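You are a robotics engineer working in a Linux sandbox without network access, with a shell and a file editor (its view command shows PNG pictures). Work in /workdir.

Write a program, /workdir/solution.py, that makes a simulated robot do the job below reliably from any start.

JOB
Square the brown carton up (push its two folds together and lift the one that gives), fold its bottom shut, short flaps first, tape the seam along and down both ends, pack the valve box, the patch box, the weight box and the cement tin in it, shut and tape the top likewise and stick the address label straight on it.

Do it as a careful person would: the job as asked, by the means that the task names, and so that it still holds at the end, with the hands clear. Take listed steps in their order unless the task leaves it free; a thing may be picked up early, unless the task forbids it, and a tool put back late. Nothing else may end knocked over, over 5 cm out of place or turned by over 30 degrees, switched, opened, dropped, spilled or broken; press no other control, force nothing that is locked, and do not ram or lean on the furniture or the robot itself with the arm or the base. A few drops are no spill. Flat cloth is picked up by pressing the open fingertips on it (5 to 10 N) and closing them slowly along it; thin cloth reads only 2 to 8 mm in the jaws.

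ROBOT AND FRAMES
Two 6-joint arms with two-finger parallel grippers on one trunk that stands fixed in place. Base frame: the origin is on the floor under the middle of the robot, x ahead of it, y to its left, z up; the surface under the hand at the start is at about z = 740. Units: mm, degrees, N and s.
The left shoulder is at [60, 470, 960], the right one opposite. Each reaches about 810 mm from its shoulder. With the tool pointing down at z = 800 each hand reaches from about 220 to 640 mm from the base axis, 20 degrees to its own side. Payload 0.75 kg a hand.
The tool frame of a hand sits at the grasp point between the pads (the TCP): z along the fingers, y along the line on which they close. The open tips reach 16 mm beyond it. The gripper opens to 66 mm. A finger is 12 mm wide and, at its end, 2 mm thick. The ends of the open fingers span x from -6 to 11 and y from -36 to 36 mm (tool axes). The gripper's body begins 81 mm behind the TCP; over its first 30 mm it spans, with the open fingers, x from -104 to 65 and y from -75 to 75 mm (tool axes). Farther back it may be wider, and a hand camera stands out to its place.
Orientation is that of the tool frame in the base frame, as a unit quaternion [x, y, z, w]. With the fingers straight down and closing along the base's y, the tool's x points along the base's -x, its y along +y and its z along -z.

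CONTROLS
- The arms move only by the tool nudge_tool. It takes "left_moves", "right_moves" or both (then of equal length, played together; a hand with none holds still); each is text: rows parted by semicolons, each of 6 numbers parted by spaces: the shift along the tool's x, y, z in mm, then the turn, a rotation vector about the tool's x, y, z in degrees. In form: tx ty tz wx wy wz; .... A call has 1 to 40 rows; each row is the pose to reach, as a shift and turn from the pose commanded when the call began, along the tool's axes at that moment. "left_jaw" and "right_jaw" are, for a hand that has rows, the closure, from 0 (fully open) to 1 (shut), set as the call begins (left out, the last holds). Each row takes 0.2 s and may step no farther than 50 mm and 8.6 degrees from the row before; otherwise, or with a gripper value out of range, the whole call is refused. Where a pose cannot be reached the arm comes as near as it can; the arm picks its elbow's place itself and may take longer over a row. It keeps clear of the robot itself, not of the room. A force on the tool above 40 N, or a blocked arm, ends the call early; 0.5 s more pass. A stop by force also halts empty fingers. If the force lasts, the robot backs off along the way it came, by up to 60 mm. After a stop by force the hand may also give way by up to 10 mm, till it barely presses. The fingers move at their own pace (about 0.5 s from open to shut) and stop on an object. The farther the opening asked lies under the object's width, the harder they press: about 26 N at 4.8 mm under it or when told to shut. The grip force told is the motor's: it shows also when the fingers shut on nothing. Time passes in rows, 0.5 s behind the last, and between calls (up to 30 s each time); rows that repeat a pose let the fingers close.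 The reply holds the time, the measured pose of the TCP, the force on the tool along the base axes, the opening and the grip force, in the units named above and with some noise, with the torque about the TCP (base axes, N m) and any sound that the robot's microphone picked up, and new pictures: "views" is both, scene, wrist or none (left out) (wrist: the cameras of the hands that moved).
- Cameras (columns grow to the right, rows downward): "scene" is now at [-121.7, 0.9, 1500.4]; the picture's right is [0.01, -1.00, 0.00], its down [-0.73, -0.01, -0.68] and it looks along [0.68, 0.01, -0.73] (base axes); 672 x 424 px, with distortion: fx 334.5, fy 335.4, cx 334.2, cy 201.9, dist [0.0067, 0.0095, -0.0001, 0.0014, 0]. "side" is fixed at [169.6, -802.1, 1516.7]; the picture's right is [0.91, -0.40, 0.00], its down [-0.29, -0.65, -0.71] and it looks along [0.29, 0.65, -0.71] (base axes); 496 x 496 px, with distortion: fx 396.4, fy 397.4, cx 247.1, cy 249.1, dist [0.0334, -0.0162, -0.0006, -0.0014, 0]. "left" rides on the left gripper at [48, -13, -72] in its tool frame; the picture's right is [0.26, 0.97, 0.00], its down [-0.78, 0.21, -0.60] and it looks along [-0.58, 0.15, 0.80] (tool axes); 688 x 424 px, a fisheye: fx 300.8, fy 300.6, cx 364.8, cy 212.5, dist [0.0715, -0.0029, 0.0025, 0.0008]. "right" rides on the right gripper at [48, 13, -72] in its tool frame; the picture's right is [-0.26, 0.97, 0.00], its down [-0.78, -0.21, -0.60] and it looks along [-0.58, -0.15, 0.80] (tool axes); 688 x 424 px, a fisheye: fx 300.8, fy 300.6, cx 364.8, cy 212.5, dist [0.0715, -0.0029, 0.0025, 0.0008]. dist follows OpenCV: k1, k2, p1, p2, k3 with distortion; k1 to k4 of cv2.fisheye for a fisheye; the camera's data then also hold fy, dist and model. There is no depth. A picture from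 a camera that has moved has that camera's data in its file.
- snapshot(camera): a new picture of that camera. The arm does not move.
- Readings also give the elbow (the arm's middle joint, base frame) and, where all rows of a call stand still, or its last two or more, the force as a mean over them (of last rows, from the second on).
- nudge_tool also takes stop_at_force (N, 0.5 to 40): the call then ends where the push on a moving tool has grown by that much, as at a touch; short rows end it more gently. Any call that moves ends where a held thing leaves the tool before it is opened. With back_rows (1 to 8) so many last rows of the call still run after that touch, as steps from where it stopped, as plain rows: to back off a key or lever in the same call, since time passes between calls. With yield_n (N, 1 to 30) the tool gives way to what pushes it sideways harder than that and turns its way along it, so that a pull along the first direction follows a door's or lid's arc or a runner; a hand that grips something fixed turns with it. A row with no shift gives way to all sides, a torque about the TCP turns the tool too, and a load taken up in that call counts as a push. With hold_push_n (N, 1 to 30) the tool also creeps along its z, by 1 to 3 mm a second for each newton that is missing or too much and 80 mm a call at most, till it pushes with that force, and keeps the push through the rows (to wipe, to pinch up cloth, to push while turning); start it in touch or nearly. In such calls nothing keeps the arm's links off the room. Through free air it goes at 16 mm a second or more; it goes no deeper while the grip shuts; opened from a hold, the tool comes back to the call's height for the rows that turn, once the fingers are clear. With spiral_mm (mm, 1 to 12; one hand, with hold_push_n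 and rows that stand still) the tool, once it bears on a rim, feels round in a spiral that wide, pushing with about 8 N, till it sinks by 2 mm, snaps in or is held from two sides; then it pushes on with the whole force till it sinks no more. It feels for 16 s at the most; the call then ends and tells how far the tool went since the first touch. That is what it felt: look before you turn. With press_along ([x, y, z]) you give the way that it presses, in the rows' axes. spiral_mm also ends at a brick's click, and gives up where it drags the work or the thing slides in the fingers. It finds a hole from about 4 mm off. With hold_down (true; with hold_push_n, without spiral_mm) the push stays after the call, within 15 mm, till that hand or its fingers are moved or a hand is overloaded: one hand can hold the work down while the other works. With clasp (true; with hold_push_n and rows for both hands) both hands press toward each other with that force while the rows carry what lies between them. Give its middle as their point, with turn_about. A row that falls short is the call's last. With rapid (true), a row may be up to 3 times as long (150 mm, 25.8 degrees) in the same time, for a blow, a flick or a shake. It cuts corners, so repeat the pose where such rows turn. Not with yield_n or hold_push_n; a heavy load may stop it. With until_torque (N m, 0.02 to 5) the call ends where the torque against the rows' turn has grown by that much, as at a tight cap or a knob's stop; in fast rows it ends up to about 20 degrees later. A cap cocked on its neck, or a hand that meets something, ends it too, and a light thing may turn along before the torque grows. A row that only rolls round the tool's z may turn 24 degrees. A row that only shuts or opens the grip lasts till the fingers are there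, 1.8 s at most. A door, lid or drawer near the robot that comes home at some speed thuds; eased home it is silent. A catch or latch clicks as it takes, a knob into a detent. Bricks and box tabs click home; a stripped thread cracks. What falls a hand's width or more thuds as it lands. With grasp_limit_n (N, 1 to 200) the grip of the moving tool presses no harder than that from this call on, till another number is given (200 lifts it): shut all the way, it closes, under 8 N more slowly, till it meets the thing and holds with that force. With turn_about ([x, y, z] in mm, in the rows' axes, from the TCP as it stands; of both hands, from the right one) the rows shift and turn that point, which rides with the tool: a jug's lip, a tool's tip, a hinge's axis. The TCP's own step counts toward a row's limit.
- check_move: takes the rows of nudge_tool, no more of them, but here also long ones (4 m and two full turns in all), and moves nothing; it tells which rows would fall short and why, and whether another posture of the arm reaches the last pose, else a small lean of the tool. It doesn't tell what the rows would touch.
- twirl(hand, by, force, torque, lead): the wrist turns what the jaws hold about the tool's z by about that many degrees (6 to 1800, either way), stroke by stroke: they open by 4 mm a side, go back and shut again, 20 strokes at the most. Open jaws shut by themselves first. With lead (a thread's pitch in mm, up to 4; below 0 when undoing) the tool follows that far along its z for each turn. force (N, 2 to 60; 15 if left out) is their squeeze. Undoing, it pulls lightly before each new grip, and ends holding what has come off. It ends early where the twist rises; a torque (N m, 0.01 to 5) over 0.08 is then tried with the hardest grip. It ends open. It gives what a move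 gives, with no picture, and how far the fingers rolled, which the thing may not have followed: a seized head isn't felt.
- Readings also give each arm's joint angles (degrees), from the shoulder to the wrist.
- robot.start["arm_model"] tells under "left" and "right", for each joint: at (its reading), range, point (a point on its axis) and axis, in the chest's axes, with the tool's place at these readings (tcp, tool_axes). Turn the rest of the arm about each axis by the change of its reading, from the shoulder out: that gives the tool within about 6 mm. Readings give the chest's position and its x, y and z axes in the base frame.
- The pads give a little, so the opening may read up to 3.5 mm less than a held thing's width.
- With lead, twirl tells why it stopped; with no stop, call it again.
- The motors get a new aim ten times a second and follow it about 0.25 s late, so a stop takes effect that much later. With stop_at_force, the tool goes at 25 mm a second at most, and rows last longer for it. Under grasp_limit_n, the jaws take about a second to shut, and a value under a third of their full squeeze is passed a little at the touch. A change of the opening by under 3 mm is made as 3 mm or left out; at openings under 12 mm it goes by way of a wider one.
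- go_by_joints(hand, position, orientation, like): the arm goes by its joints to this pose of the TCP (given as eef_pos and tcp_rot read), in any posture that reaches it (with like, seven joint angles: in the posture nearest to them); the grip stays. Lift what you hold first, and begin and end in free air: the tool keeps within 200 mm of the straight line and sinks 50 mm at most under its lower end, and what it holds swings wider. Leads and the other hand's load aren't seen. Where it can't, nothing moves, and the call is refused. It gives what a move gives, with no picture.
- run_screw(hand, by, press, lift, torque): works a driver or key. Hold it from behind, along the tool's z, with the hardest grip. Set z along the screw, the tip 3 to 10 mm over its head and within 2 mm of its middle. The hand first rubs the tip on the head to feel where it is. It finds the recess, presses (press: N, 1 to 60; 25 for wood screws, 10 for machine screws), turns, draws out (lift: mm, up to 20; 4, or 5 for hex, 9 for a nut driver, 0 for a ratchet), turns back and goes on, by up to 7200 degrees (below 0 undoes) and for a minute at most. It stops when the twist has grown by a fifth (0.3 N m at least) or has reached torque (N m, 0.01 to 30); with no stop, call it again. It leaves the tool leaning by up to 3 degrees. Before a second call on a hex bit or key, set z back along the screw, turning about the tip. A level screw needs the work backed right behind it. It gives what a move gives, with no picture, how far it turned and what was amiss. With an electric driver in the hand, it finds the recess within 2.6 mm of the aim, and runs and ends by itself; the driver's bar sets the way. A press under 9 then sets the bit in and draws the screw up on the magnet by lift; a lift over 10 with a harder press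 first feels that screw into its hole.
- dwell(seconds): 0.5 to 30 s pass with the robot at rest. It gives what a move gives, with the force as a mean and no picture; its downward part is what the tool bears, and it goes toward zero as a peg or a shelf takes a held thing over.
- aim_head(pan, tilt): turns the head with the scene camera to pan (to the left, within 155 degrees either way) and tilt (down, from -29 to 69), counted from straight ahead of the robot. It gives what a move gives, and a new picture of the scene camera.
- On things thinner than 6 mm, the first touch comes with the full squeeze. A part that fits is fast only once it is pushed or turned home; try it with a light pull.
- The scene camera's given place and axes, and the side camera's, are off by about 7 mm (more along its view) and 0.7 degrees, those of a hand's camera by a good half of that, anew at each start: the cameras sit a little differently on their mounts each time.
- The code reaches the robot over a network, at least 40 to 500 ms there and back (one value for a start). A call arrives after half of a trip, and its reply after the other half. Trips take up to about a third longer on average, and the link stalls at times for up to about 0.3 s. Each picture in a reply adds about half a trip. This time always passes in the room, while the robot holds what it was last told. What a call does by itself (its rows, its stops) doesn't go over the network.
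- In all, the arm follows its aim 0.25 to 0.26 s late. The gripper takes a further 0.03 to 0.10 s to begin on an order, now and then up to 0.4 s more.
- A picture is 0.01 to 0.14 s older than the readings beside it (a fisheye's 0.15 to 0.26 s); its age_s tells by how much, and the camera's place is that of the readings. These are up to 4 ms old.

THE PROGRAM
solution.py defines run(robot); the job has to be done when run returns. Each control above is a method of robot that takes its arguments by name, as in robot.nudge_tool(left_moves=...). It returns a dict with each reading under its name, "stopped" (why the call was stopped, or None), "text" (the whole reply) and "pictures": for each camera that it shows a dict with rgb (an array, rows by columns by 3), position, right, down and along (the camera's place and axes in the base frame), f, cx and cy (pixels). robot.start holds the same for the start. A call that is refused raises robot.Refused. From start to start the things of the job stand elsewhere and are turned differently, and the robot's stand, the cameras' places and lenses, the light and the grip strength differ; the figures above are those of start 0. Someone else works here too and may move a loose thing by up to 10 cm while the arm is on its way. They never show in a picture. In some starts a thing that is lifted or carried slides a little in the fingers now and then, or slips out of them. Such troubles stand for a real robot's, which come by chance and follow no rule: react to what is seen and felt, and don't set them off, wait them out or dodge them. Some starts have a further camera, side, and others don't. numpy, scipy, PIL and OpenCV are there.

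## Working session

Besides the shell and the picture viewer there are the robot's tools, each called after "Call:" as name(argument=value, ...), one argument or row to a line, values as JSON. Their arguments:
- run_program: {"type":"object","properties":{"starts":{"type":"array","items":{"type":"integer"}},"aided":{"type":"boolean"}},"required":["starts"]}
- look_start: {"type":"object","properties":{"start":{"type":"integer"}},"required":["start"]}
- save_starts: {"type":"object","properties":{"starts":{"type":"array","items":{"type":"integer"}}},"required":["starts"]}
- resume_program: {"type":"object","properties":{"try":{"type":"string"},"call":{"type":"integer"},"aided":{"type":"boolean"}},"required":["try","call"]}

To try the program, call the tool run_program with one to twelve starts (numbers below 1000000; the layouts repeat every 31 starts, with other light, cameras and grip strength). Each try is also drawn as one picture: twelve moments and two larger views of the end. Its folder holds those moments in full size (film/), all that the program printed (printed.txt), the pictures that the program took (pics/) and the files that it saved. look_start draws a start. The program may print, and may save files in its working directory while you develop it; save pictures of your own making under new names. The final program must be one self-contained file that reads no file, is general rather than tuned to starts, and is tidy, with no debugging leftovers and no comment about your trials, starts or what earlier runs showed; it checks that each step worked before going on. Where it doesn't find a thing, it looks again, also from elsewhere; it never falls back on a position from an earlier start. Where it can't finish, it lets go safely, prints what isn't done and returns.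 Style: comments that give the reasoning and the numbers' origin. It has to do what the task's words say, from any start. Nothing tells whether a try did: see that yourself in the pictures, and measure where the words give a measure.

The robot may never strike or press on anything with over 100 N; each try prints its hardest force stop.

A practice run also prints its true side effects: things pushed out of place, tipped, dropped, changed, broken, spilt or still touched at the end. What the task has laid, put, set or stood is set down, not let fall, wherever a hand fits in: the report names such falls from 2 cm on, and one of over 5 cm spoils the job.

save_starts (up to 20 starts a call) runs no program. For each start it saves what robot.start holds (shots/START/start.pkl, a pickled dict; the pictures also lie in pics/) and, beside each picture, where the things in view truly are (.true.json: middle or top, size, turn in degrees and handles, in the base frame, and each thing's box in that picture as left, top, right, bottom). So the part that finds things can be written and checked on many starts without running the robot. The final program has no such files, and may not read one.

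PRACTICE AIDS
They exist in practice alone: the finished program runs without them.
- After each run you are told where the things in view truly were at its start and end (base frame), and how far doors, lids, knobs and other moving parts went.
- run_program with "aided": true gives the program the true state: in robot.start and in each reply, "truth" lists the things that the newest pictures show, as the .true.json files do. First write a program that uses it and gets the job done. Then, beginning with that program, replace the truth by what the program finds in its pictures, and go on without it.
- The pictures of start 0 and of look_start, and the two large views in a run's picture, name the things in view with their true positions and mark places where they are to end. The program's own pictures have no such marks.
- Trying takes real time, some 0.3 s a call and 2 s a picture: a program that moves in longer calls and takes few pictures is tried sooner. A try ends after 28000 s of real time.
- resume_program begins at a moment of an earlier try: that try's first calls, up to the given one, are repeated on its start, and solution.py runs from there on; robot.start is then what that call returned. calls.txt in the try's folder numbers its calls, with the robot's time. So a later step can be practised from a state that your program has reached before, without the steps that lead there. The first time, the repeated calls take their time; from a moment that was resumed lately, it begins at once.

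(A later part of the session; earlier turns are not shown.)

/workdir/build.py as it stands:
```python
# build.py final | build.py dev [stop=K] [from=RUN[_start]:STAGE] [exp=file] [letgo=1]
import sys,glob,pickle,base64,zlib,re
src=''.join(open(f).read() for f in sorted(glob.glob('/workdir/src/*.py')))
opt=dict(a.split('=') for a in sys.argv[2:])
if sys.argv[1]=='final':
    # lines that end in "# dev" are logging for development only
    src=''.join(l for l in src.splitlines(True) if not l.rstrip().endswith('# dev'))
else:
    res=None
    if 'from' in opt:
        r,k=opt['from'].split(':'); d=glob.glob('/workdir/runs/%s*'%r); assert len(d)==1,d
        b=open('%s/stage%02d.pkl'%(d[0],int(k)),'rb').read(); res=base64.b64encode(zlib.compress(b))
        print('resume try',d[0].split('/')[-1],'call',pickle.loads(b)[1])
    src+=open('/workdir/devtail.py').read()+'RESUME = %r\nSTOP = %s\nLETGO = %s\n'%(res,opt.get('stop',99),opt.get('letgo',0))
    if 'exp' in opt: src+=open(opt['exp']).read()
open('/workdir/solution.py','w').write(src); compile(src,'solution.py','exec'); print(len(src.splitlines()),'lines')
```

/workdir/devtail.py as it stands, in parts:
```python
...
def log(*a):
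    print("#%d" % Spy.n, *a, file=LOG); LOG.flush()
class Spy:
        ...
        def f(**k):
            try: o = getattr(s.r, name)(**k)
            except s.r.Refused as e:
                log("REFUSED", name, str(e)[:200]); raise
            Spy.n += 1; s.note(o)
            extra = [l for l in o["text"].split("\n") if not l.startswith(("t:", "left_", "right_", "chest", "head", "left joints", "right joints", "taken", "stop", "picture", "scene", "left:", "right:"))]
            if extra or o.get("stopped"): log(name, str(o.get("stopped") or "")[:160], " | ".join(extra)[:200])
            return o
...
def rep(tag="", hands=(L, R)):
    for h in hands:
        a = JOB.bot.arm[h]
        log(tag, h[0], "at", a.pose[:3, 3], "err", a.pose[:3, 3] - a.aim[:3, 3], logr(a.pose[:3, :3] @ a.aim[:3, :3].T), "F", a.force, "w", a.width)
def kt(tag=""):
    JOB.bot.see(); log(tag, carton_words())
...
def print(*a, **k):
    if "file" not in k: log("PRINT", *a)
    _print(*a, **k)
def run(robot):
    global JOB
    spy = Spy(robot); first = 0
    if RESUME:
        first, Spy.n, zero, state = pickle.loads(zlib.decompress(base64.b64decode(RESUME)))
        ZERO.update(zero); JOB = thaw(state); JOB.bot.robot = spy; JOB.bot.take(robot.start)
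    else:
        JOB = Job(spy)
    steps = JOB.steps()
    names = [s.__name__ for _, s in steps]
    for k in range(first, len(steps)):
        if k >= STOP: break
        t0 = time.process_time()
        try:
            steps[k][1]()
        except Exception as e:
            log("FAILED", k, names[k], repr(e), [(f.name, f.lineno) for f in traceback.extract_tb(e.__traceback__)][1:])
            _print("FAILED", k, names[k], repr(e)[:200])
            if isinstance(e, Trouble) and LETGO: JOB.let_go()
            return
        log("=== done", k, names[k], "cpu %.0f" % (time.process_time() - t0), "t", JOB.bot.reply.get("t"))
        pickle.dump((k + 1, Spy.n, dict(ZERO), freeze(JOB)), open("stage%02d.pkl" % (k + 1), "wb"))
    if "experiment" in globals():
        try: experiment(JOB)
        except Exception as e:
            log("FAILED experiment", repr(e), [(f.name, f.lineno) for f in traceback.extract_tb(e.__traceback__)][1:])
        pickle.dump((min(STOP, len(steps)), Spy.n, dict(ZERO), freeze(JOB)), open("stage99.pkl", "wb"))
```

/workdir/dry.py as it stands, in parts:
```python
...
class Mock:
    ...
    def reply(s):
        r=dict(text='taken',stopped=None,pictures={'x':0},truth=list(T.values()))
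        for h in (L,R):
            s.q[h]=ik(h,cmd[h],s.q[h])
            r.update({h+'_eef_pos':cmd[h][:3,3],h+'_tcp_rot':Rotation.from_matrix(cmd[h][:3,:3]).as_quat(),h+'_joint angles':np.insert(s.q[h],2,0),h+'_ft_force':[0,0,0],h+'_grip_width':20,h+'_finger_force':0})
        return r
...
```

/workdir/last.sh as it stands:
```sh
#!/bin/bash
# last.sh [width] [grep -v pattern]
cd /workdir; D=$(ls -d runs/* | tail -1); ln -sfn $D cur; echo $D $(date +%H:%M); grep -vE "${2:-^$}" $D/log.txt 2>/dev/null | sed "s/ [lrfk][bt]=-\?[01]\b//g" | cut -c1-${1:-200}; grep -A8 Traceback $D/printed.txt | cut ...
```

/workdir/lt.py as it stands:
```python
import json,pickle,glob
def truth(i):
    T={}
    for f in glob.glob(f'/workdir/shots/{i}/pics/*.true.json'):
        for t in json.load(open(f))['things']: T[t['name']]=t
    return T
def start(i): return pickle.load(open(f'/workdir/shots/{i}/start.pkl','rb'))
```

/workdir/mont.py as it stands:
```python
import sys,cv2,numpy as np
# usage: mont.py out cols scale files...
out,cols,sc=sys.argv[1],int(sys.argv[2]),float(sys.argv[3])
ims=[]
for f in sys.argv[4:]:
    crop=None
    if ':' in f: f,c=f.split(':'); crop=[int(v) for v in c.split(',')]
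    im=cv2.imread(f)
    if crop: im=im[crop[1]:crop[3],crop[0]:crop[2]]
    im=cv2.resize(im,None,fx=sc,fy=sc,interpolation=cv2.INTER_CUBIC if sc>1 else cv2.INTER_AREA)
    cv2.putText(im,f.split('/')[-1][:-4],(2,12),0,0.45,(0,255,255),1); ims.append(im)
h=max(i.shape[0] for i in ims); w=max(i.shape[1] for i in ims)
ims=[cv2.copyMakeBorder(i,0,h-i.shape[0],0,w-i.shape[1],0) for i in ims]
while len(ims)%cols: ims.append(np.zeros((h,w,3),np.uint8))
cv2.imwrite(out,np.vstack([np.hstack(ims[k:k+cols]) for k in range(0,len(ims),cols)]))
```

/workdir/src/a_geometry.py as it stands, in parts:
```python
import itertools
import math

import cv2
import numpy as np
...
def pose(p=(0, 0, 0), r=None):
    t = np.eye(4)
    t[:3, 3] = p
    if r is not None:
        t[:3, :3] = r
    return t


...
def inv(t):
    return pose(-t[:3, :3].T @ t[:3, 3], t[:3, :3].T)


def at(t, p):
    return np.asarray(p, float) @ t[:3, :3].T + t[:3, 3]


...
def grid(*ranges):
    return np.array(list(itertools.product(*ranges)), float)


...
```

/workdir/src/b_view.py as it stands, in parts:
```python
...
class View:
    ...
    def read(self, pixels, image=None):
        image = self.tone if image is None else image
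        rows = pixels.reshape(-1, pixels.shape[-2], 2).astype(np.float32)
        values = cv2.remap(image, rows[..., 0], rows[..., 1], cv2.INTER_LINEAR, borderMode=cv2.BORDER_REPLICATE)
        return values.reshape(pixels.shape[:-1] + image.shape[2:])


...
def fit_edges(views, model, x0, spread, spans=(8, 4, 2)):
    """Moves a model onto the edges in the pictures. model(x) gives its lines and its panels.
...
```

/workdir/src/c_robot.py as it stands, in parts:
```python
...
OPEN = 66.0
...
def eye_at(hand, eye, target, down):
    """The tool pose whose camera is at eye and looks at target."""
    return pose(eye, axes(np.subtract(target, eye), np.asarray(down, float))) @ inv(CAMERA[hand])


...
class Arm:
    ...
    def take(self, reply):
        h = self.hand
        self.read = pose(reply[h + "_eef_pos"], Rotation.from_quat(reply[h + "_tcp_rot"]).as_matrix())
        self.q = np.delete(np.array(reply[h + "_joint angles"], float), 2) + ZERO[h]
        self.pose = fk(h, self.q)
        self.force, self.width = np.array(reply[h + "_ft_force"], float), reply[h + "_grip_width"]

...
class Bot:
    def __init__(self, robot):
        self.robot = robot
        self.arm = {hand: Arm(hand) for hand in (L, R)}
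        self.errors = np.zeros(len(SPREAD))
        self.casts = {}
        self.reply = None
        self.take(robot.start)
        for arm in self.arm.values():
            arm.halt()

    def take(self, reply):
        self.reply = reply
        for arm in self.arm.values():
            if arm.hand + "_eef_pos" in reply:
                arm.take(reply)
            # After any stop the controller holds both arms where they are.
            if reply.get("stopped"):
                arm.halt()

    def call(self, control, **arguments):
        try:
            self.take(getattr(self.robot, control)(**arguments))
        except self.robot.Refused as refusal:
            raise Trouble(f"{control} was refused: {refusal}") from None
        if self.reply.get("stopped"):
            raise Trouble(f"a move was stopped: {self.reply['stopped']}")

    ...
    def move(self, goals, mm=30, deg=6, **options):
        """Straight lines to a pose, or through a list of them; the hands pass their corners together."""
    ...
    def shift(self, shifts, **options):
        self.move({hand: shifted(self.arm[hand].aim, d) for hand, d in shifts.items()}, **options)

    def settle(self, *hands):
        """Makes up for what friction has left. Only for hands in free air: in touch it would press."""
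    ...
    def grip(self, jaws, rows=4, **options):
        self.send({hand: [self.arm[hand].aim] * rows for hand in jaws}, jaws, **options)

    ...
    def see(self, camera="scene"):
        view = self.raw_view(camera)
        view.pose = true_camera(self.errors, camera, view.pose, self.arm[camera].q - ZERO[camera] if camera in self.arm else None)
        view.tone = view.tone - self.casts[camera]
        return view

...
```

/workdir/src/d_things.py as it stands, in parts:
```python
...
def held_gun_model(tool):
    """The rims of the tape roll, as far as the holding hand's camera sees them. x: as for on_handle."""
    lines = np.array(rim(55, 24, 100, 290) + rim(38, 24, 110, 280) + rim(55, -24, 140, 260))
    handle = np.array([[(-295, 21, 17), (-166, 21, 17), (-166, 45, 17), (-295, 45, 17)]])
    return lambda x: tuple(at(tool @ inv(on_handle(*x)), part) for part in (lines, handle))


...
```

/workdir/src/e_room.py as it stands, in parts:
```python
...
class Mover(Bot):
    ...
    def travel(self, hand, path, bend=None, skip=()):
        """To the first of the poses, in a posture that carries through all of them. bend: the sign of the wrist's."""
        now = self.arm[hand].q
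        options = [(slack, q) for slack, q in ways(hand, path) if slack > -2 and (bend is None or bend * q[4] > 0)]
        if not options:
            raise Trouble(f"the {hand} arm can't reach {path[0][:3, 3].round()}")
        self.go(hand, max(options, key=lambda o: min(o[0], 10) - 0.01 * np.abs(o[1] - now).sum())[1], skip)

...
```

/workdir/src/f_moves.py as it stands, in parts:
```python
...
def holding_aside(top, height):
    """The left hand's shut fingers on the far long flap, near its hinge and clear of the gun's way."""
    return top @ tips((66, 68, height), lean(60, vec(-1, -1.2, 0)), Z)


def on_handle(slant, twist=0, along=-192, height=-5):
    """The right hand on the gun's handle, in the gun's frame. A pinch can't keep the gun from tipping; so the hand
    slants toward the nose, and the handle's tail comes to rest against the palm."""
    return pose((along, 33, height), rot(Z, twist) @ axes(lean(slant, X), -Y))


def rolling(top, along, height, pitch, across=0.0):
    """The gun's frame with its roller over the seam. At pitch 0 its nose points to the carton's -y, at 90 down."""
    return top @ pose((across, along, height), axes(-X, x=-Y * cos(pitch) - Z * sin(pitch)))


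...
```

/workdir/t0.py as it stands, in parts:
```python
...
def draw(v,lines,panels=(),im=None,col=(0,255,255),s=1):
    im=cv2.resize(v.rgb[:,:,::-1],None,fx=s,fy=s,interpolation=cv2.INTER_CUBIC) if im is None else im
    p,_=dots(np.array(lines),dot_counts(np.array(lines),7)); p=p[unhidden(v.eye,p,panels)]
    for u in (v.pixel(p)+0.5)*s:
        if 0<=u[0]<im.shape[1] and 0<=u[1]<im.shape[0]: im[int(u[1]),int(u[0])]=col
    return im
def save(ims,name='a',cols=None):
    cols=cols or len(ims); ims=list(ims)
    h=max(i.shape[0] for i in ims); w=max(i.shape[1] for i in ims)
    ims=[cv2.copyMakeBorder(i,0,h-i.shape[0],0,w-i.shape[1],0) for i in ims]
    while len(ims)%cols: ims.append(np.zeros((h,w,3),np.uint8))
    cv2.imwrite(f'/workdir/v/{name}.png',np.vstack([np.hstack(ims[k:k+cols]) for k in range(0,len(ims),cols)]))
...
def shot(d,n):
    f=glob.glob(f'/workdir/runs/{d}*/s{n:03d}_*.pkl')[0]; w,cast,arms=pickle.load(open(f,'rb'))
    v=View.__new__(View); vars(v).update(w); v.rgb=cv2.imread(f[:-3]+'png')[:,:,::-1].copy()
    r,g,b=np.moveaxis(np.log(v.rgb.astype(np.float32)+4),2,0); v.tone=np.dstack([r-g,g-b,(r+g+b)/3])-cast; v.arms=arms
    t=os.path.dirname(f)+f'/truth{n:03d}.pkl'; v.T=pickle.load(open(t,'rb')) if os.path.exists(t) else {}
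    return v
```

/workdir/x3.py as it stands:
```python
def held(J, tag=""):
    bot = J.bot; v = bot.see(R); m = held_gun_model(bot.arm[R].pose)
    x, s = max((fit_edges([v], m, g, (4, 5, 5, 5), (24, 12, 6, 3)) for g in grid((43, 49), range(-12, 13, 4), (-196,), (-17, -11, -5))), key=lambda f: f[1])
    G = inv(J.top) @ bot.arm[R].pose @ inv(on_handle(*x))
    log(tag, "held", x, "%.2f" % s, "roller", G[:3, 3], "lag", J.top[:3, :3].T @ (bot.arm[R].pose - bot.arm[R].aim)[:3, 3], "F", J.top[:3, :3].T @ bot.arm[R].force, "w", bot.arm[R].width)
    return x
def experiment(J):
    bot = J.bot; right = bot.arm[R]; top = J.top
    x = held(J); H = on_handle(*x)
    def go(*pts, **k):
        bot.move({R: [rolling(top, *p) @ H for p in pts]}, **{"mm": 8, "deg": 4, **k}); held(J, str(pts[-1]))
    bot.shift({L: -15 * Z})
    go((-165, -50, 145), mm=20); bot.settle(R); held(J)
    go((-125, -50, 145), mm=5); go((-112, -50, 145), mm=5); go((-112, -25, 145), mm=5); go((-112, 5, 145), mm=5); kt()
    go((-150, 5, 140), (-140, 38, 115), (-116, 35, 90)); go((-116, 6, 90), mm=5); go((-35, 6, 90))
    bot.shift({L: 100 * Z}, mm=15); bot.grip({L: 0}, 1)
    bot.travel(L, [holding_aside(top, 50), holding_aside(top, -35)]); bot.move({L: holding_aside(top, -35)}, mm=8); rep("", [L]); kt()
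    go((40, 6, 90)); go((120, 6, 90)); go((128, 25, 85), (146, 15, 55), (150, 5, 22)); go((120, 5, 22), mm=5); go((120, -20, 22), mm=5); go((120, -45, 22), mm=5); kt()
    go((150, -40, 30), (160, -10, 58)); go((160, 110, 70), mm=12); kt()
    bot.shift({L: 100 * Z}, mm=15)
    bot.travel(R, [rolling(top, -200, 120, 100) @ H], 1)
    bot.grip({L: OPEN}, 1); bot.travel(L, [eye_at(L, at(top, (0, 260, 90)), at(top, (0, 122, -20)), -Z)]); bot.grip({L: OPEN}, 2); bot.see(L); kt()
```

View /workdir/v/a.png

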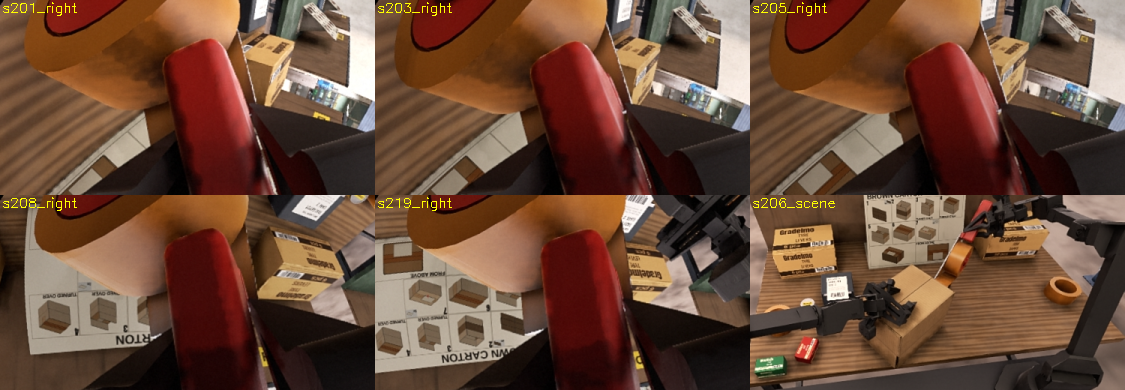

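```bash
cd /workdir && cat > t14.py <<'E'
exec(open('t0.py').read())
ims=[]
for n in (201,203,205,208,219):
    v=shot('078',n); m=held_gun_model(v.arms[R]); t0=time.time()
    fits=sorted((fit_edges([v],m,g,(4,5,5,5),(24,12,6,3)) for g in grid((37,43,49),range(-16,13,4),(-196,),(-20,-14,-8))),key=lambda f:-f[1])
    x,s=fits[0]; print(n,x,round(s,2),fits[3][0],round(fits[3][1],2),round(time.time()-t0,1))
    im=draw(v,*m(x),s=1); im=cv2.dilate((im==(0,255,255)).all(2).astype(np.uint8),np.ones((2,2)))[...,None]*np.uint8([255,255,0])|im
    ims.append(im[:200,60:440])
save(ims,'a',3)
E
python3 t14.py; python3 - <<'E'
s=open('/workdir/x3.py').read()
s=s[:s.index('    bot.shift({L: -15')].replace('grid((43, 49), range(-12, 13, 4), (-196,), (-17, -11, -5))','grid((37, 43, 49), range(-16, 13, 4), (-196,), (-20, -14, -8))')+'''    bot.shift({L: -15 * Z}); log(list(bot.reply))
    go((-160, -28, 158), mm=20); bot.settle(R); held(J)
    for y in (-125, -117, -109): go((y, -28, 158), mm=8)
    go((-109, -8, 158), mm=5); go((-150, -5, 158)); go((-109, -3, 158), mm=12); kt()
    go((-150, 5, 140), (-140, 38, 115), (-116, 35, 90)); go((-116, 10, 90), mm=5); go((-35, 10, 90))
    bot.shift({L: 100 * Z}, mm=15); bot.grip({L: 0}, 1)
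    bot.travel(L, [holding_aside(top, 50), holding_aside(top, -35)]); bot.move({L: holding_aside(top, -35)}, mm=8)
    go((112, 10, 90)); go((120, 30, 85), (146, 20, 55), (150, 5, 20))
    for y in (118, 110, 102): go((y, 5, 20), mm=8)
    go((102, -10, 20), mm=5); go((102, -25, 20), mm=5); go((102, -40, 20), mm=5); kt()
    go((150, -40, 30), (160, -10, 58)); go((160, 110, 70), mm=12)
    bot.shift({L: 100 * Z}, mm=15)
    bot.travel(R, [rolling(top, -200, 120, 100) @ H], 1)
    bot.grip({L: OPEN}, 1); bot.travel(L, [eye_at(L, at(top, (0, 260, 90)), at(top, (0, 122, -20)), -Z)]); bot.grip({L: OPEN}, 2); bot.see(L); bot.call("snapshot", camera="side")
'''
open('/workdir/x3.py','w').write(s)
E
python3 build.py dev from=077:99 exp=x3.py; cp v/a.png v/b.png
```

```text
201 [  45.1   -5.1 -193.8  -11.4] 0.6 [  46.4   -5.3 -194.7  -11.1] 0.58 0.7
203 [  41.3  -13.9 -197.8   -8.9] 0.42 [  38.1    9.3 -197.3  -18.2] 0.41 0.6
205 [  49.6   -0.3 -194.2  -15.9] 0.44 [  43.6    2.2 -196.7  -15.6] 0.41 0.6
208 [  47.9   -2.7 -197.8  -11.9] 0.58 [  46.4   -2.5 -197.   -12. ] 0.57 0.6
219 [  46.8   -1.5 -197.3  -13.3] 0.62 [  44.1   -1.2 -195.8  -13.3] 0.58 0.6
resume try 077_start0 call 191
1800 lines
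```

Call:
resume_program(
  try="077_start0",
  call=191,
)

```text
start 0: the program ran to its end; ended at 478 s after 57 calls; force stops 0; side effects: depot gun is still touched; picture: runs/079_start0/film.png
truly, at the start (base frame, mm): brown carton middle [440.0, -215.0, 742.0], turned -90.0 degrees; valve box middle [290.0, -31.0, 761.0], turned -102.0 degrees; brown carton inside top [395.0, -215.0, 828.0], turned -90.0 degrees; patch box middle [338.0, 147.0, 756.0], turned -21.0 degrees; weight box middle [435.0, 77.0, 757.0], turned 72.0 degrees; cement tin middle [445.0, 0.0, 766.0], turned -90.0 degrees; address label middle [555.0, 30.0, 815.0], turned -90.0 degrees; brown carton back wall middle [440.0, -385.0, 752.0], turned to 178.0 degrees (shut 90.0, open 0.0); brown carton back top flap middle [534.0, -385.0, 752.0], turned to 0.0 degrees (shut 90.0, open 0.0); brown carton right wall middle [440.0, -420.0, 745.0], turned to 2.0 degrees (shut 90.0, open 0.0); brown carton right top flap middle [530.0, -420.0, 745.0], turned to -0.0 degrees (shut 90.0, open 0.0); brown carton back bottom flap middle [346.0, -385.0, 752.0], turned to 0.0 degrees (shut 90.0, open 0.0); brown carton front top flap middle [534.0, -215.0, 742.0], turned to 0.0 degrees (shut 90.0, open 0.0); brown carton right bottom flap middle [350.0, -420.0, 745.0], turned to -0.0 degrees (shut 90.0, open 0.0); brown carton left wall middle [440.0, -180.0, 749.0], turned to 2.0 degrees (shut 90.0, open 0.0); brown carton left top flap middle [530.0, -180.0, 749.0], turned to 0.0 degrees (shut 90.0, open 0.0)
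truly, at the end (base frame, mm): brown carton middle [303.0, -231.0, 876.0], turned -54.0 degrees; valve box middle [287.0, 257.0, 761.0], turned -89.0 degrees; brown carton inside top [373.0, -180.0, 921.0], turned -54.0 degrees; patch box middle [338.0, 147.0, 756.0], turned -21.0 degrees; weight box middle [435.0, 77.0, 757.0], turned 72.0 degrees; cement tin middle [513.0, 143.0, 766.0], turned -91.0 degrees; address label middle [555.0, 30.0, 815.0], turned -90.0 degrees; red tape gun middle [534.0, -412.0, 1164.0], turned 139.0 degrees; brown carton left wall middle [298.0, -79.0, 876.0], turned to 92.1 degrees (shut 90.0, open 0.0); brown carton left bottom flap middle [325.0, -113.0, 923.0], turned to 89.7 degrees (shut 90.0, open 0.0); brown carton back bottom flap middle [404.0, -149.0, 927.0], turned to 90.0 degrees (shut 90.0, open 0.0); brown carton left top flap middle [299.0, -79.0, 787.0], turned to 0.8 degrees (shut 90.0, open 0.0); brown carton front bottom flap middle [338.0, -206.0, 927.0], turned to 90.0 degrees (shut 90.0, open 0.0); brown carton back wall middle [439.0, -123.0, 876.0], turned to 87.9 degrees (shut 90.0, open 0.0); brown carton right bottom flap middle [416.0, -241.0, 923.0], turned to 89.7 degrees (shut 90.0, open 0.0); brown carton back top flap middle [438.0, -123.0, 783.0], turned to 0.4 degrees (shut 90.0, open 0.0)
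truly, parts that move: brown carton back wall turns from 90 (shut) to 0 (open) degrees: 178 at the start, 87.8 to 178 on the way, 87.9 at the end; brown carton back top flap turns from 90 (shut) to 0 (open) degrees: 0 at the start, 0 to 0.7 on the way, 0.4 at the end; brown carton right wall turns from 90 (shut) to 0 (open) degrees: 2 at the start, 2 to 92.1 on the way, 92.1 at the end; brown carton right top flap turns from 90 (shut) to 0 (open) degrees: -0 at the start, -0 to -0 on the way, -0 at the end; brown carton back bottom flap turns from 90 (shut) to 0 (open) degrees: 0 at the start, 0 to 90.3 on the way, 90 at the end; brown carton front top flap turns from 90 (shut) to 0 (open) degrees: 0 at the start, 0 to 1.6 on the way, 1.4 at the end; brown carton right bottom flap turns from 90 (shut) to 0 (open) degrees: -0 at the start, -0 to 90 on the way, 89.7 at the end; brown carton left wall turns from 90 (shut) to 0 (open) degrees: 2 at the start, 2 to 92.2 on the way, 92.1 at the end
```

```bash
cd /workdir && ./last.sh 300 | sed 's/ l_z.*//'; python3 mont.py v/a.png 2 1 cur/s*_left.png $(ls cur/pics/*_side.png | tail -1)
```

```text
runs/079_start0 03:41
#192  held [  48.6   -1.7 -195.9  -13.3] 0.81 roller [  -0.8 -205.2    8. ] lag [-0.3 -0.5 -5.5] F [-11.4  16.9  -8.8] w 21.8
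#193 ['stopped', 'text', 't', 'left_eef_pos', 'left_tcp_rot', 'left_ft_force', 'left_wrist_torque', 'left_grip_width', 'left_finger_force', 'left_joint angles', 'left_elbow', 'right_eef_pos', 'right_tcp_rot', 'right_ft_force', 'right_wrist_torque', 'right_grip_width', 'right_finger_force', 'right_jo
#195 (-160, -28, 158) held [  48.1   -1.  -194.8  -12.5] 0.78 roller [  -5.7 -160.4  -34.1] lag [-2.4  1.  -6.3] F [-7.4 13.5 -1.2] w 21.8
#197  held [  48.1   -1.2 -195.6  -12.3] 0.81 roller [  -0.3 -161.1  -26.8] lag [-0.2 -1.2 -1.1] F [-8.4 14.6 -1.5] w 21.8
#198 nudge_tool  heard: rip
#199 (-125, -28, 158) held [  47.9   -0.8 -195.3  -12.1] 0.77 roller [   1.  -133.2  -29.3] lag [-2.  -8.1 -3.1] F [ 11.6 -23.2  -8.7] w 22.0
#201 (-117, -28, 158) held [  47.9   -1.  -195.5  -12.4] 0.78 roller [   0.4 -126.8  -30.6] lag [-3.1 -9.7 -3.1] F [ 10.1 -23.6  -9. ] w 21.8
#203 (-109, -28, 158) held [  47.8   -1.  -194.9  -12.1] 0.79 roller [  -0.3 -119.3  -31. ] lag [-3.5 -9.6 -3.5] F [  9.1 -22.5  -9. ] w 21.8
#204 nudge_tool  heard: rip
#205 (-109, -8, 158) held [  47.7   -2.2 -195.2  -12.2] 0.73 roller [  -1.1 -119.3  -16.9] lag [-3.  -8.7 -4.5] F [  3.4  -9.3 -11.8] w 22.0
#207 (-150, -5, 158) held [  47.5   -2.3 -195.1  -12.4] 0.74 roller [  -4.7 -152.8  -11.3] lag [-1.  -1.  -3.5] F [-10.8  16.9  -2.7] w 22.0
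#209 (-109, -3, 158) held [  47.4   -2.1 -195.   -12.4] 0.72 roller [  -4.8 -118.8  -12.3] lag [-2.7 -7.7 -5.3] F [ 12.  -21.3  -9.3] w 22.0
#210  no carton in truth
#212 (-116, 35, 90) held [  48.1   -2.5 -196.1  -12.6] 0.73 roller [  -5.  -118.5   27.6] lag [-0.1 -1.5 -7.5] F [12.2 -5.3  0.4] w 22.0
#214 (-116, 10, 90) held [  48.5   -2.7 -195.5  -12.9] 0.70 roller [  -2.8 -119.5    4.4] lag [ 0.1  0.7 -5.5] F [13.  -5.7  3.7] w 22.0
#215 nudge_tool  heard: rip
#216 (-35, 10, 90) held [  44.6   -0.7 -197.6  -14.5] 0.77 roller [-13.8 -29.9  12.4] lag [-0.6  0.4  2. ] F [10.4 -2.5  8.3] w 22.0
#221 nudge_tool  heard: snap
#222 (112, 10, 90) held [  44.9   -1.  -198.2  -14.1] 0.73 roller [-14.3 115.2  12.3] lag [-0.9 -1.   2.5] F [-9.8 -5.2 -6.2] w 22.0
#224 (150, 5, 20) held [  45.3   -0.9 -199.3  -14.1] 0.72 roller [-14.1 152.1  -6.1] lag [-0.5  1.3 -5.7] F [ 2.1  2.4 -1.1] w 21.8
#226 (118, 5, 20) held [  36.     8.2 -196.2  -22.7] 0.61 roller [-52.1 156.5 -34.1] lag [-3.   6.3 -9. ] F [14.4 29.5 -4.3] w 23.5
#228 (110, 5, 20) held [  41.1    6.  -198.1  -22.4] 0.60 roller [-36.1 137.3 -32.1] lag [-2.8  5.8 -9.5] F [13.8 27.4 -5.1] w 24.0
#230 (102, 5, 20) held [  34.5    8.5 -198.7  -19.9] 0.62 roller [-55.4 142.4 -37.7] lag [-4.6  7.4 -9.1] F [11.9 26.9 -4. ] w 24.5
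#232 (102, -10, 20) held [  33.9    9.4 -199.   -20. ] 0.60 roller [-56.5 143.6 -49.1] lag [-4.2  7.3 -4.4] F [-0.4  6.7  2.2] w 24.5
#234 (102, -25, 20) held [  32.9    9.5 -198.4  -20.3] 0.61 roller [-60.5 145.4 -62.9] lag [-4.8  6.6 -3.3] F [1.4 9.3 2. ] w 24.5
#236 (102, -40, 20) held [  40.2    7.  -196.8  -23. ] 0.50 roller [-41.1 134.3 -74.2] lag [-5.3  6.1 -3.9] F [1.9 7.5 2.3] w 24.8
#237  no carton in truth
#239 (160, -10, 58) held [  46.6    4.2 -196.2  -17.9] 0.82 roller [-14.6 182.4 -24.2] lag [ 0.3  1.2 -7.7] F [13.5 17.6  1.8] w 22.5
#241 (160, 110, 70) held [  46.9    2.3 -198.7  -16.5] 0.84 roller [-12.1 175.1 100.9] lag [ 0.5  1.7 -5.3] F [-15.2 -13.  -19.1] w 22.5
```

View /workdir/v/a.png

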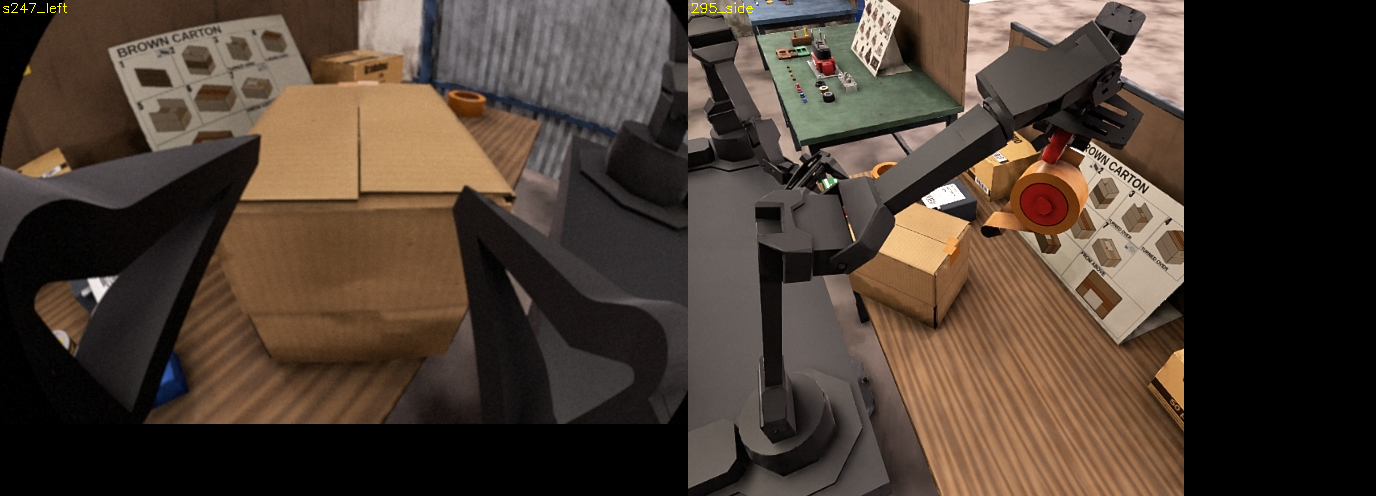

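```bash
cd /workdir && grep -o "'right_jo.*" cur/log.txt | cut -c1-300
python3 - <<'E'
p='/workdir/src/c_robot.py'; s=open(p).read()
s=s.replace('''        self.reply = None
        self.take(robot.start)''','''        self.reply, self.heard = None, []
        self.take(robot.start)''')
s=s.replace('''        self.reply = reply
        for arm in self.arm.values():
            if arm.hand''','''        self.reply = reply
        self.heard += re.findall(r"\\w+", " ".join(re.findall(r"heard:(.*)", reply.get("text", ""))))
        for arm in self.arm.values():
            if arm.hand''')
open(p,'w').write(s)
p='/workdir/src/a_geometry.py'; s=open(p).read()
s=s.replace('import math\n','import math\nimport re\n'); open(p,'w').write(s)
p='/workdir/devtail.py'; s=open(p).read()
s=s.replace("JOB.bot.robot = spy; JOB.bot.take","JOB.bot.robot = spy; JOB.bot.heard = []; JOB.bot.take"); open(p,'w').write(s)
s=open('/workdir/x3.py').read()
s=s[:s.index('def experiment')]+'''
def experiment(J):
    bot = J.bot; right = bot.arm[R]; top = J.top; way = top[:3, 1]
    H = on_handle(*held(J))
    def go(*pts, **k):
        bot.heard.clear()
        bot.move({R: [rolling(top, *p) @ H for p in pts]}, **{"mm": 8, "deg": 4, **k})
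        log(pts[-1], "lag", top[:3, :3].T @ (right.pose - right.aim)[:3, 3], right.width, "L", at(inv(top), bot.arm[L].pose[:3, 3]))
        return "rip" in bot.heard
    bot.shift({L: -25 * Z}, mm=8); rep("", [L])
    go((-150, -29, 155), mm=20); bot.settle(R); H = on_handle(*held(J)); bot.shift({L: -8 * way})
    for y in range(-131, -105, -(-3)):
        if go((y, -29, 155), mm=4): break
    y += 2
    for k in range(4):
        if go((y + 3 * k, -6, 155), mm=4): break
    held(J); kt()
    go((-150, 5, 150), (-140, 38, 115), (-113, 35, 90)); bot.settle(R); H = on_handle(*held(J))
    for z in range(14, -10, -2):
        if go((-113, z, 90), mm=5): break
    z -= 4
    go((-113, z, 90), (-35, z, 90)); held(J)
    bot.shift({L: 110 * Z}, mm=15); bot.grip({L: 0}, 1)
    bot.travel(L, [holding_aside(top, 50), holding_aside(top, -35)]); bot.move({L: holding_aside(top, -40)}, mm=8); rep("", [L])
    go((114, z, 90)); held(J); go((122, 30, 85), (148, 20, 55), (152, 0, 12)); H = on_handle(*held(J)); go((148, -6, 12)); bot.settle(R); held(J)
    bot.shift({L: 8 * way})
    for y in range(131, 105, -3):
        if go((y, -6 + (y - 131) / 3, 12), mm=4): break
    held(J)
    for k in range(3):
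        if go((y - 2 - 3 * k, -29 - k, 12), mm=4): break
    held(J); kt()
    go((150, -25, 25), (160, 0, 50)); go((165, 110, 70), mm=12)
    bot.shift({L: 100 * Z}, mm=15)
    bot.travel(R, [rolling(top, -200, 120, 100) @ H], 1)
    bot.grip({L: OPEN}, 1); bot.travel(L, [eye_at(L, at(top, (0, 260, 90)), at(top, (0, 122, -20)), -Z)]); bot.grip({L: OPEN}, 2); bot.see(L); bot.call("snapshot", camera="side"); kt()
'''
open('/workdir/x3.py','w').write(s)
E
python3 build.py dev from=077:99 exp=x3.py
```

```text
'right_joint angles', 'right_elbow', "left joints allow a turn about the tool's z of", 'chest position', 'chest axes', 'head pan, tilt', 'pictures']
resume try 077_start0 call 191
1819 lines
```

Call:
resume_program(
  try="077_start0",
  call=191,
  aided=true,
)

```text
start 0: the program ran to its end; ended at 426 s after 25 calls; force stops 0; side effects: depot carton back bottom is still touched; depot gun is still touched; picture: runs/080_start0/film.png
truly, at the start (base frame, mm): brown carton middle [440.0, -215.0, 742.0], turned -90.0 degrees; valve box middle [290.0, -31.0, 761.0], turned -102.0 degrees; brown carton inside top [395.0, -215.0, 828.0], turned -90.0 degrees; patch box middle [338.0, 147.0, 756.0], turned -21.0 degrees; weight box middle [435.0, 77.0, 757.0], turned 72.0 degrees; cement tin middle [445.0, 0.0, 766.0], turned -90.0 degrees; address label middle [555.0, 30.0, 815.0], turned -90.0 degrees; brown carton back wall middle [440.0, -385.0, 752.0], turned to 178.0 degrees (shut 90.0, open 0.0); brown carton back top flap middle [534.0, -385.0, 752.0], turned to 0.0 degrees (shut 90.0, open 0.0); brown carton right wall middle [440.0, -420.0, 745.0], turned to 2.0 degrees (shut 90.0, open 0.0); brown carton right top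 flap middle [530.0, -420.0, 745.0], turned to -0.0 degrees (shut 90.0, open 0.0); brown carton back bottom flap middle [346.0, -385.0, 752.0], turned to 0.0 degrees (shut 90.0, open 0.0); brown carton front top flap middle [534.0, -215.0, 742.0], turned to 0.0 degrees (shut 90.0, open 0.0); brown carton right bottom flap middle [350.0, -420.0, 745.0], turned to -0.0 degrees (shut 90.0, open 0.0); brown carton left wall middle [440.0, -180.0, 749.0], turned to 2.0 degrees (shut 90.0, open 0.0); brown carton left top flap middle [530.0, -180.0, 749.0], turned to 0.0 degrees (shut 90.0, open 0.0)
truly, at the end (base frame, mm): brown carton middle [305.0, -234.0, 876.0], turned -54.0 degrees; valve box middle [287.0, 257.0, 761.0], turned -89.0 degrees; brown carton inside top [376.0, -183.0, 921.0], turned -54.0 degrees; patch box middle [338.0, 147.0, 756.0], turned -21.0 degrees; weight box middle [435.0, 77.0, 757.0], turned 72.0 degrees; cement tin middle [513.0, 143.0, 766.0], turned -91.0 degrees; address label middle [555.0, 30.0, 815.0], turned -90.0 degrees; brown carton left bottom flap middle [330.0, -121.0, 923.0], turned to 90.0 degrees (shut 90.0, open 0.0); brown carton back bottom flap middle [414.0, -160.0, 927.0], turned to 90.3 degrees (shut 90.0, open 0.0); red tape gun middle [333.0, -129.0, 1073.0], turned 156.0 degrees; brown carton back wall middle [448.0, -135.0, 876.0], turned to 91.5 degrees (shut 90.0, open 0.0); brown carton left wall middle [306.0, -86.0, 876.0], turned to 88.5 degrees (shut 90.0, open 0.0); brown carton front bottom flap middle [340.0, -208.0, 927.0], turned to 90.2 degrees (shut 90.0, open 0.0); brown carton right bottom flap middle [424.0, -248.0, 923.0], turned to 90.0 degrees (shut 90.0, open 0.0); brown carton left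 top flap middle [306.0, -86.0, 787.0], turned to 0.8 degrees (shut 90.0, open 0.0); brown carton right wall middle [449.0, -283.0, 876.0], turned to 88.5 degrees (shut 90.0, open 0.0)
truly, parts that move: brown carton back wall turns from 90 (shut) to 0 (open) degrees: 178 at the start, 91.5 to 178 on the way, 91.5 at the end; brown carton back top flap turns from 90 (shut) to 0 (open) degrees: 0 at the start, 0 to 0 on the way, 0 at the end; brown carton right wall turns from 90 (shut) to 0 (open) degrees: 2 at the start, 2 to 88.5 on the way, 88.5 at the end; brown carton right top flap turns from 90 (shut) to 0 (open) degrees: -0 at the start, -0 to -0 on the way, -0 at the end; brown carton back bottom flap turns from 90 (shut) to 0 (open) degrees: 0 at the start, 0 to 90.3 on the way, 90.3 at the end; brown carton front top flap turns from 90 (shut) to 0 (open) degrees: 0 at the start, 0 to 1.6 on the way, 1.6 at the end; brown carton right bottom flap turns from 90 (shut) to 0 (open) degrees: -0 at the start, -0 to 90 on the way, 90 at the end; brown carton left wall turns from 90 (shut) to 0 (open) degrees: 2 at the start, 2 to 88.5 on the way, 88.5 at the end
```

```bash
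cd /workdir && ./last.sh 300 | sed 's/ l_z.*//; s/ F \[.*\] w/ w/; s/nudge_tool *//'; python3 mont.py v/a.png 2 1 cur/s*_left.png:100,40,600,400 $(ls cur/pics/*_side.png | tail -1):100,120,400,380
```

```text
runs/080_start0 03:45
#192  held [  48.6   -1.7 -195.9  -13.3] 0.81 roller [  -0.8 -205.2    8. ] lag [-0.3 -0.5 -5.5] w 21.8
#193  l at [ 369.  -175.7  938.1] err [ 5.9 -6.  57.6] [-4.4 -2.9 -0.6] w 65.5
#194 (-150, -29, 155) lag [-1.7 -0.  -6. ] 21.8 L [-3.8 18.5 10.5]
#196  held [  48.3   -1.2 -195.8  -12.6] 0.78 roller [  -2.6 -149.5  -29.7] lag [-0.6  0.3 -2.6] w 21.8
#198 heard: rip
#198 (-131, -29, 155) lag [-1.5 -2.1 -3.9] 22.0 L [-6.8 10.7 11.1]
#199 (-129, -6, 155) lag [-2.2 -3.2 -5.4] 22.0 L [-6.8 10.4 10.7]
#200 heard: rip
#200 (-126, -6, 155) lag [-2.5 -5.6 -5.1] 22.0 L [-6.8 10.4 10.7]
#201  held [  47.8   -2.  -194.7  -12.2] 0.76 roller [  -2.1 -134.1  -15.7] lag [-2.5 -5.6 -5.1] w 22.0
#202  K [ 376.8 -184.6  876.2] yaw 35.9
#203 (-113, 35, 90) lag [-1.4 -0.7 -5.4] 22.0 L [-5.5  9.7 10.8]
#205  held [  48.5   -2.2 -195.6  -12.5] 0.74 roller [  -0.5 -117.5   34.1] lag [ 0.1 -0.2 -0.5] w 22.0
#206 (-113, 14, 90) lag [ 0.2 -0.7 -2.6] 22.0 L [-5.5  9.7 10.8]
#207 (-113, 12, 90) lag [-0.3 -0.2 -0.8] 22.0 L [-5.5  9.7 10.8]
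#208 heard: rip
#208 (-113, 10, 90) lag [-0.8 -1.2  1.4] 22.0 L [-5.5  9.7 10.8]
#209 heard: rip, rip
#209 (-35, 6, 90) lag [-0.7 -1.   5.6] 21.8 L [-5.5  9.4 11.6]
#210  held [  49.    -2.1 -195.3  -13.5] 0.75 roller [  2.5 -35.1  11.9] lag [-0.7 -1.   5.6] w 21.8
#214  l at [403.  -87.5 943.8] err [ 6.3 -5.8 48.8] [-4.1 -1.8  0.7] w 0.0
#215 heard: rip, rip, rip
#215 (114, 6, 90) lag [-1.1  3.9 -0.3] 22.0 L [76.3 70.1 15.8]
#216  held [  47.8   -1.1 -196.1  -13. ] 0.73 roller [ -5.7 124.9   6.8] lag [-1.1  3.9 -0.3] w 22.0
#216 FAILED experiment Trouble("the right arm can't reach [ 195.   91. 1000.]") [('experiment', 1808), ('go', 1790), ('move', 716), ('send', 689)]ls: cannot access 'cur/pics/*_side.png': No such file or directory
[ WARN:0@0.007] global loadsave.cpp:275 findDecoder imread_('cur/s*_left.png'): can't open/read file: check file path/integrity
Traceback (most recent call last):
  File "/workdir/mont.py", line 9, in <module>
    if crop: im=im[crop[1]:crop[3],crop[0]:crop[2]]
                ~~^^^^^^^^^^^^^^^^^^^^^^^^^^^^^^^^^
TypeError: 'NoneType' object is not subscriptable
```

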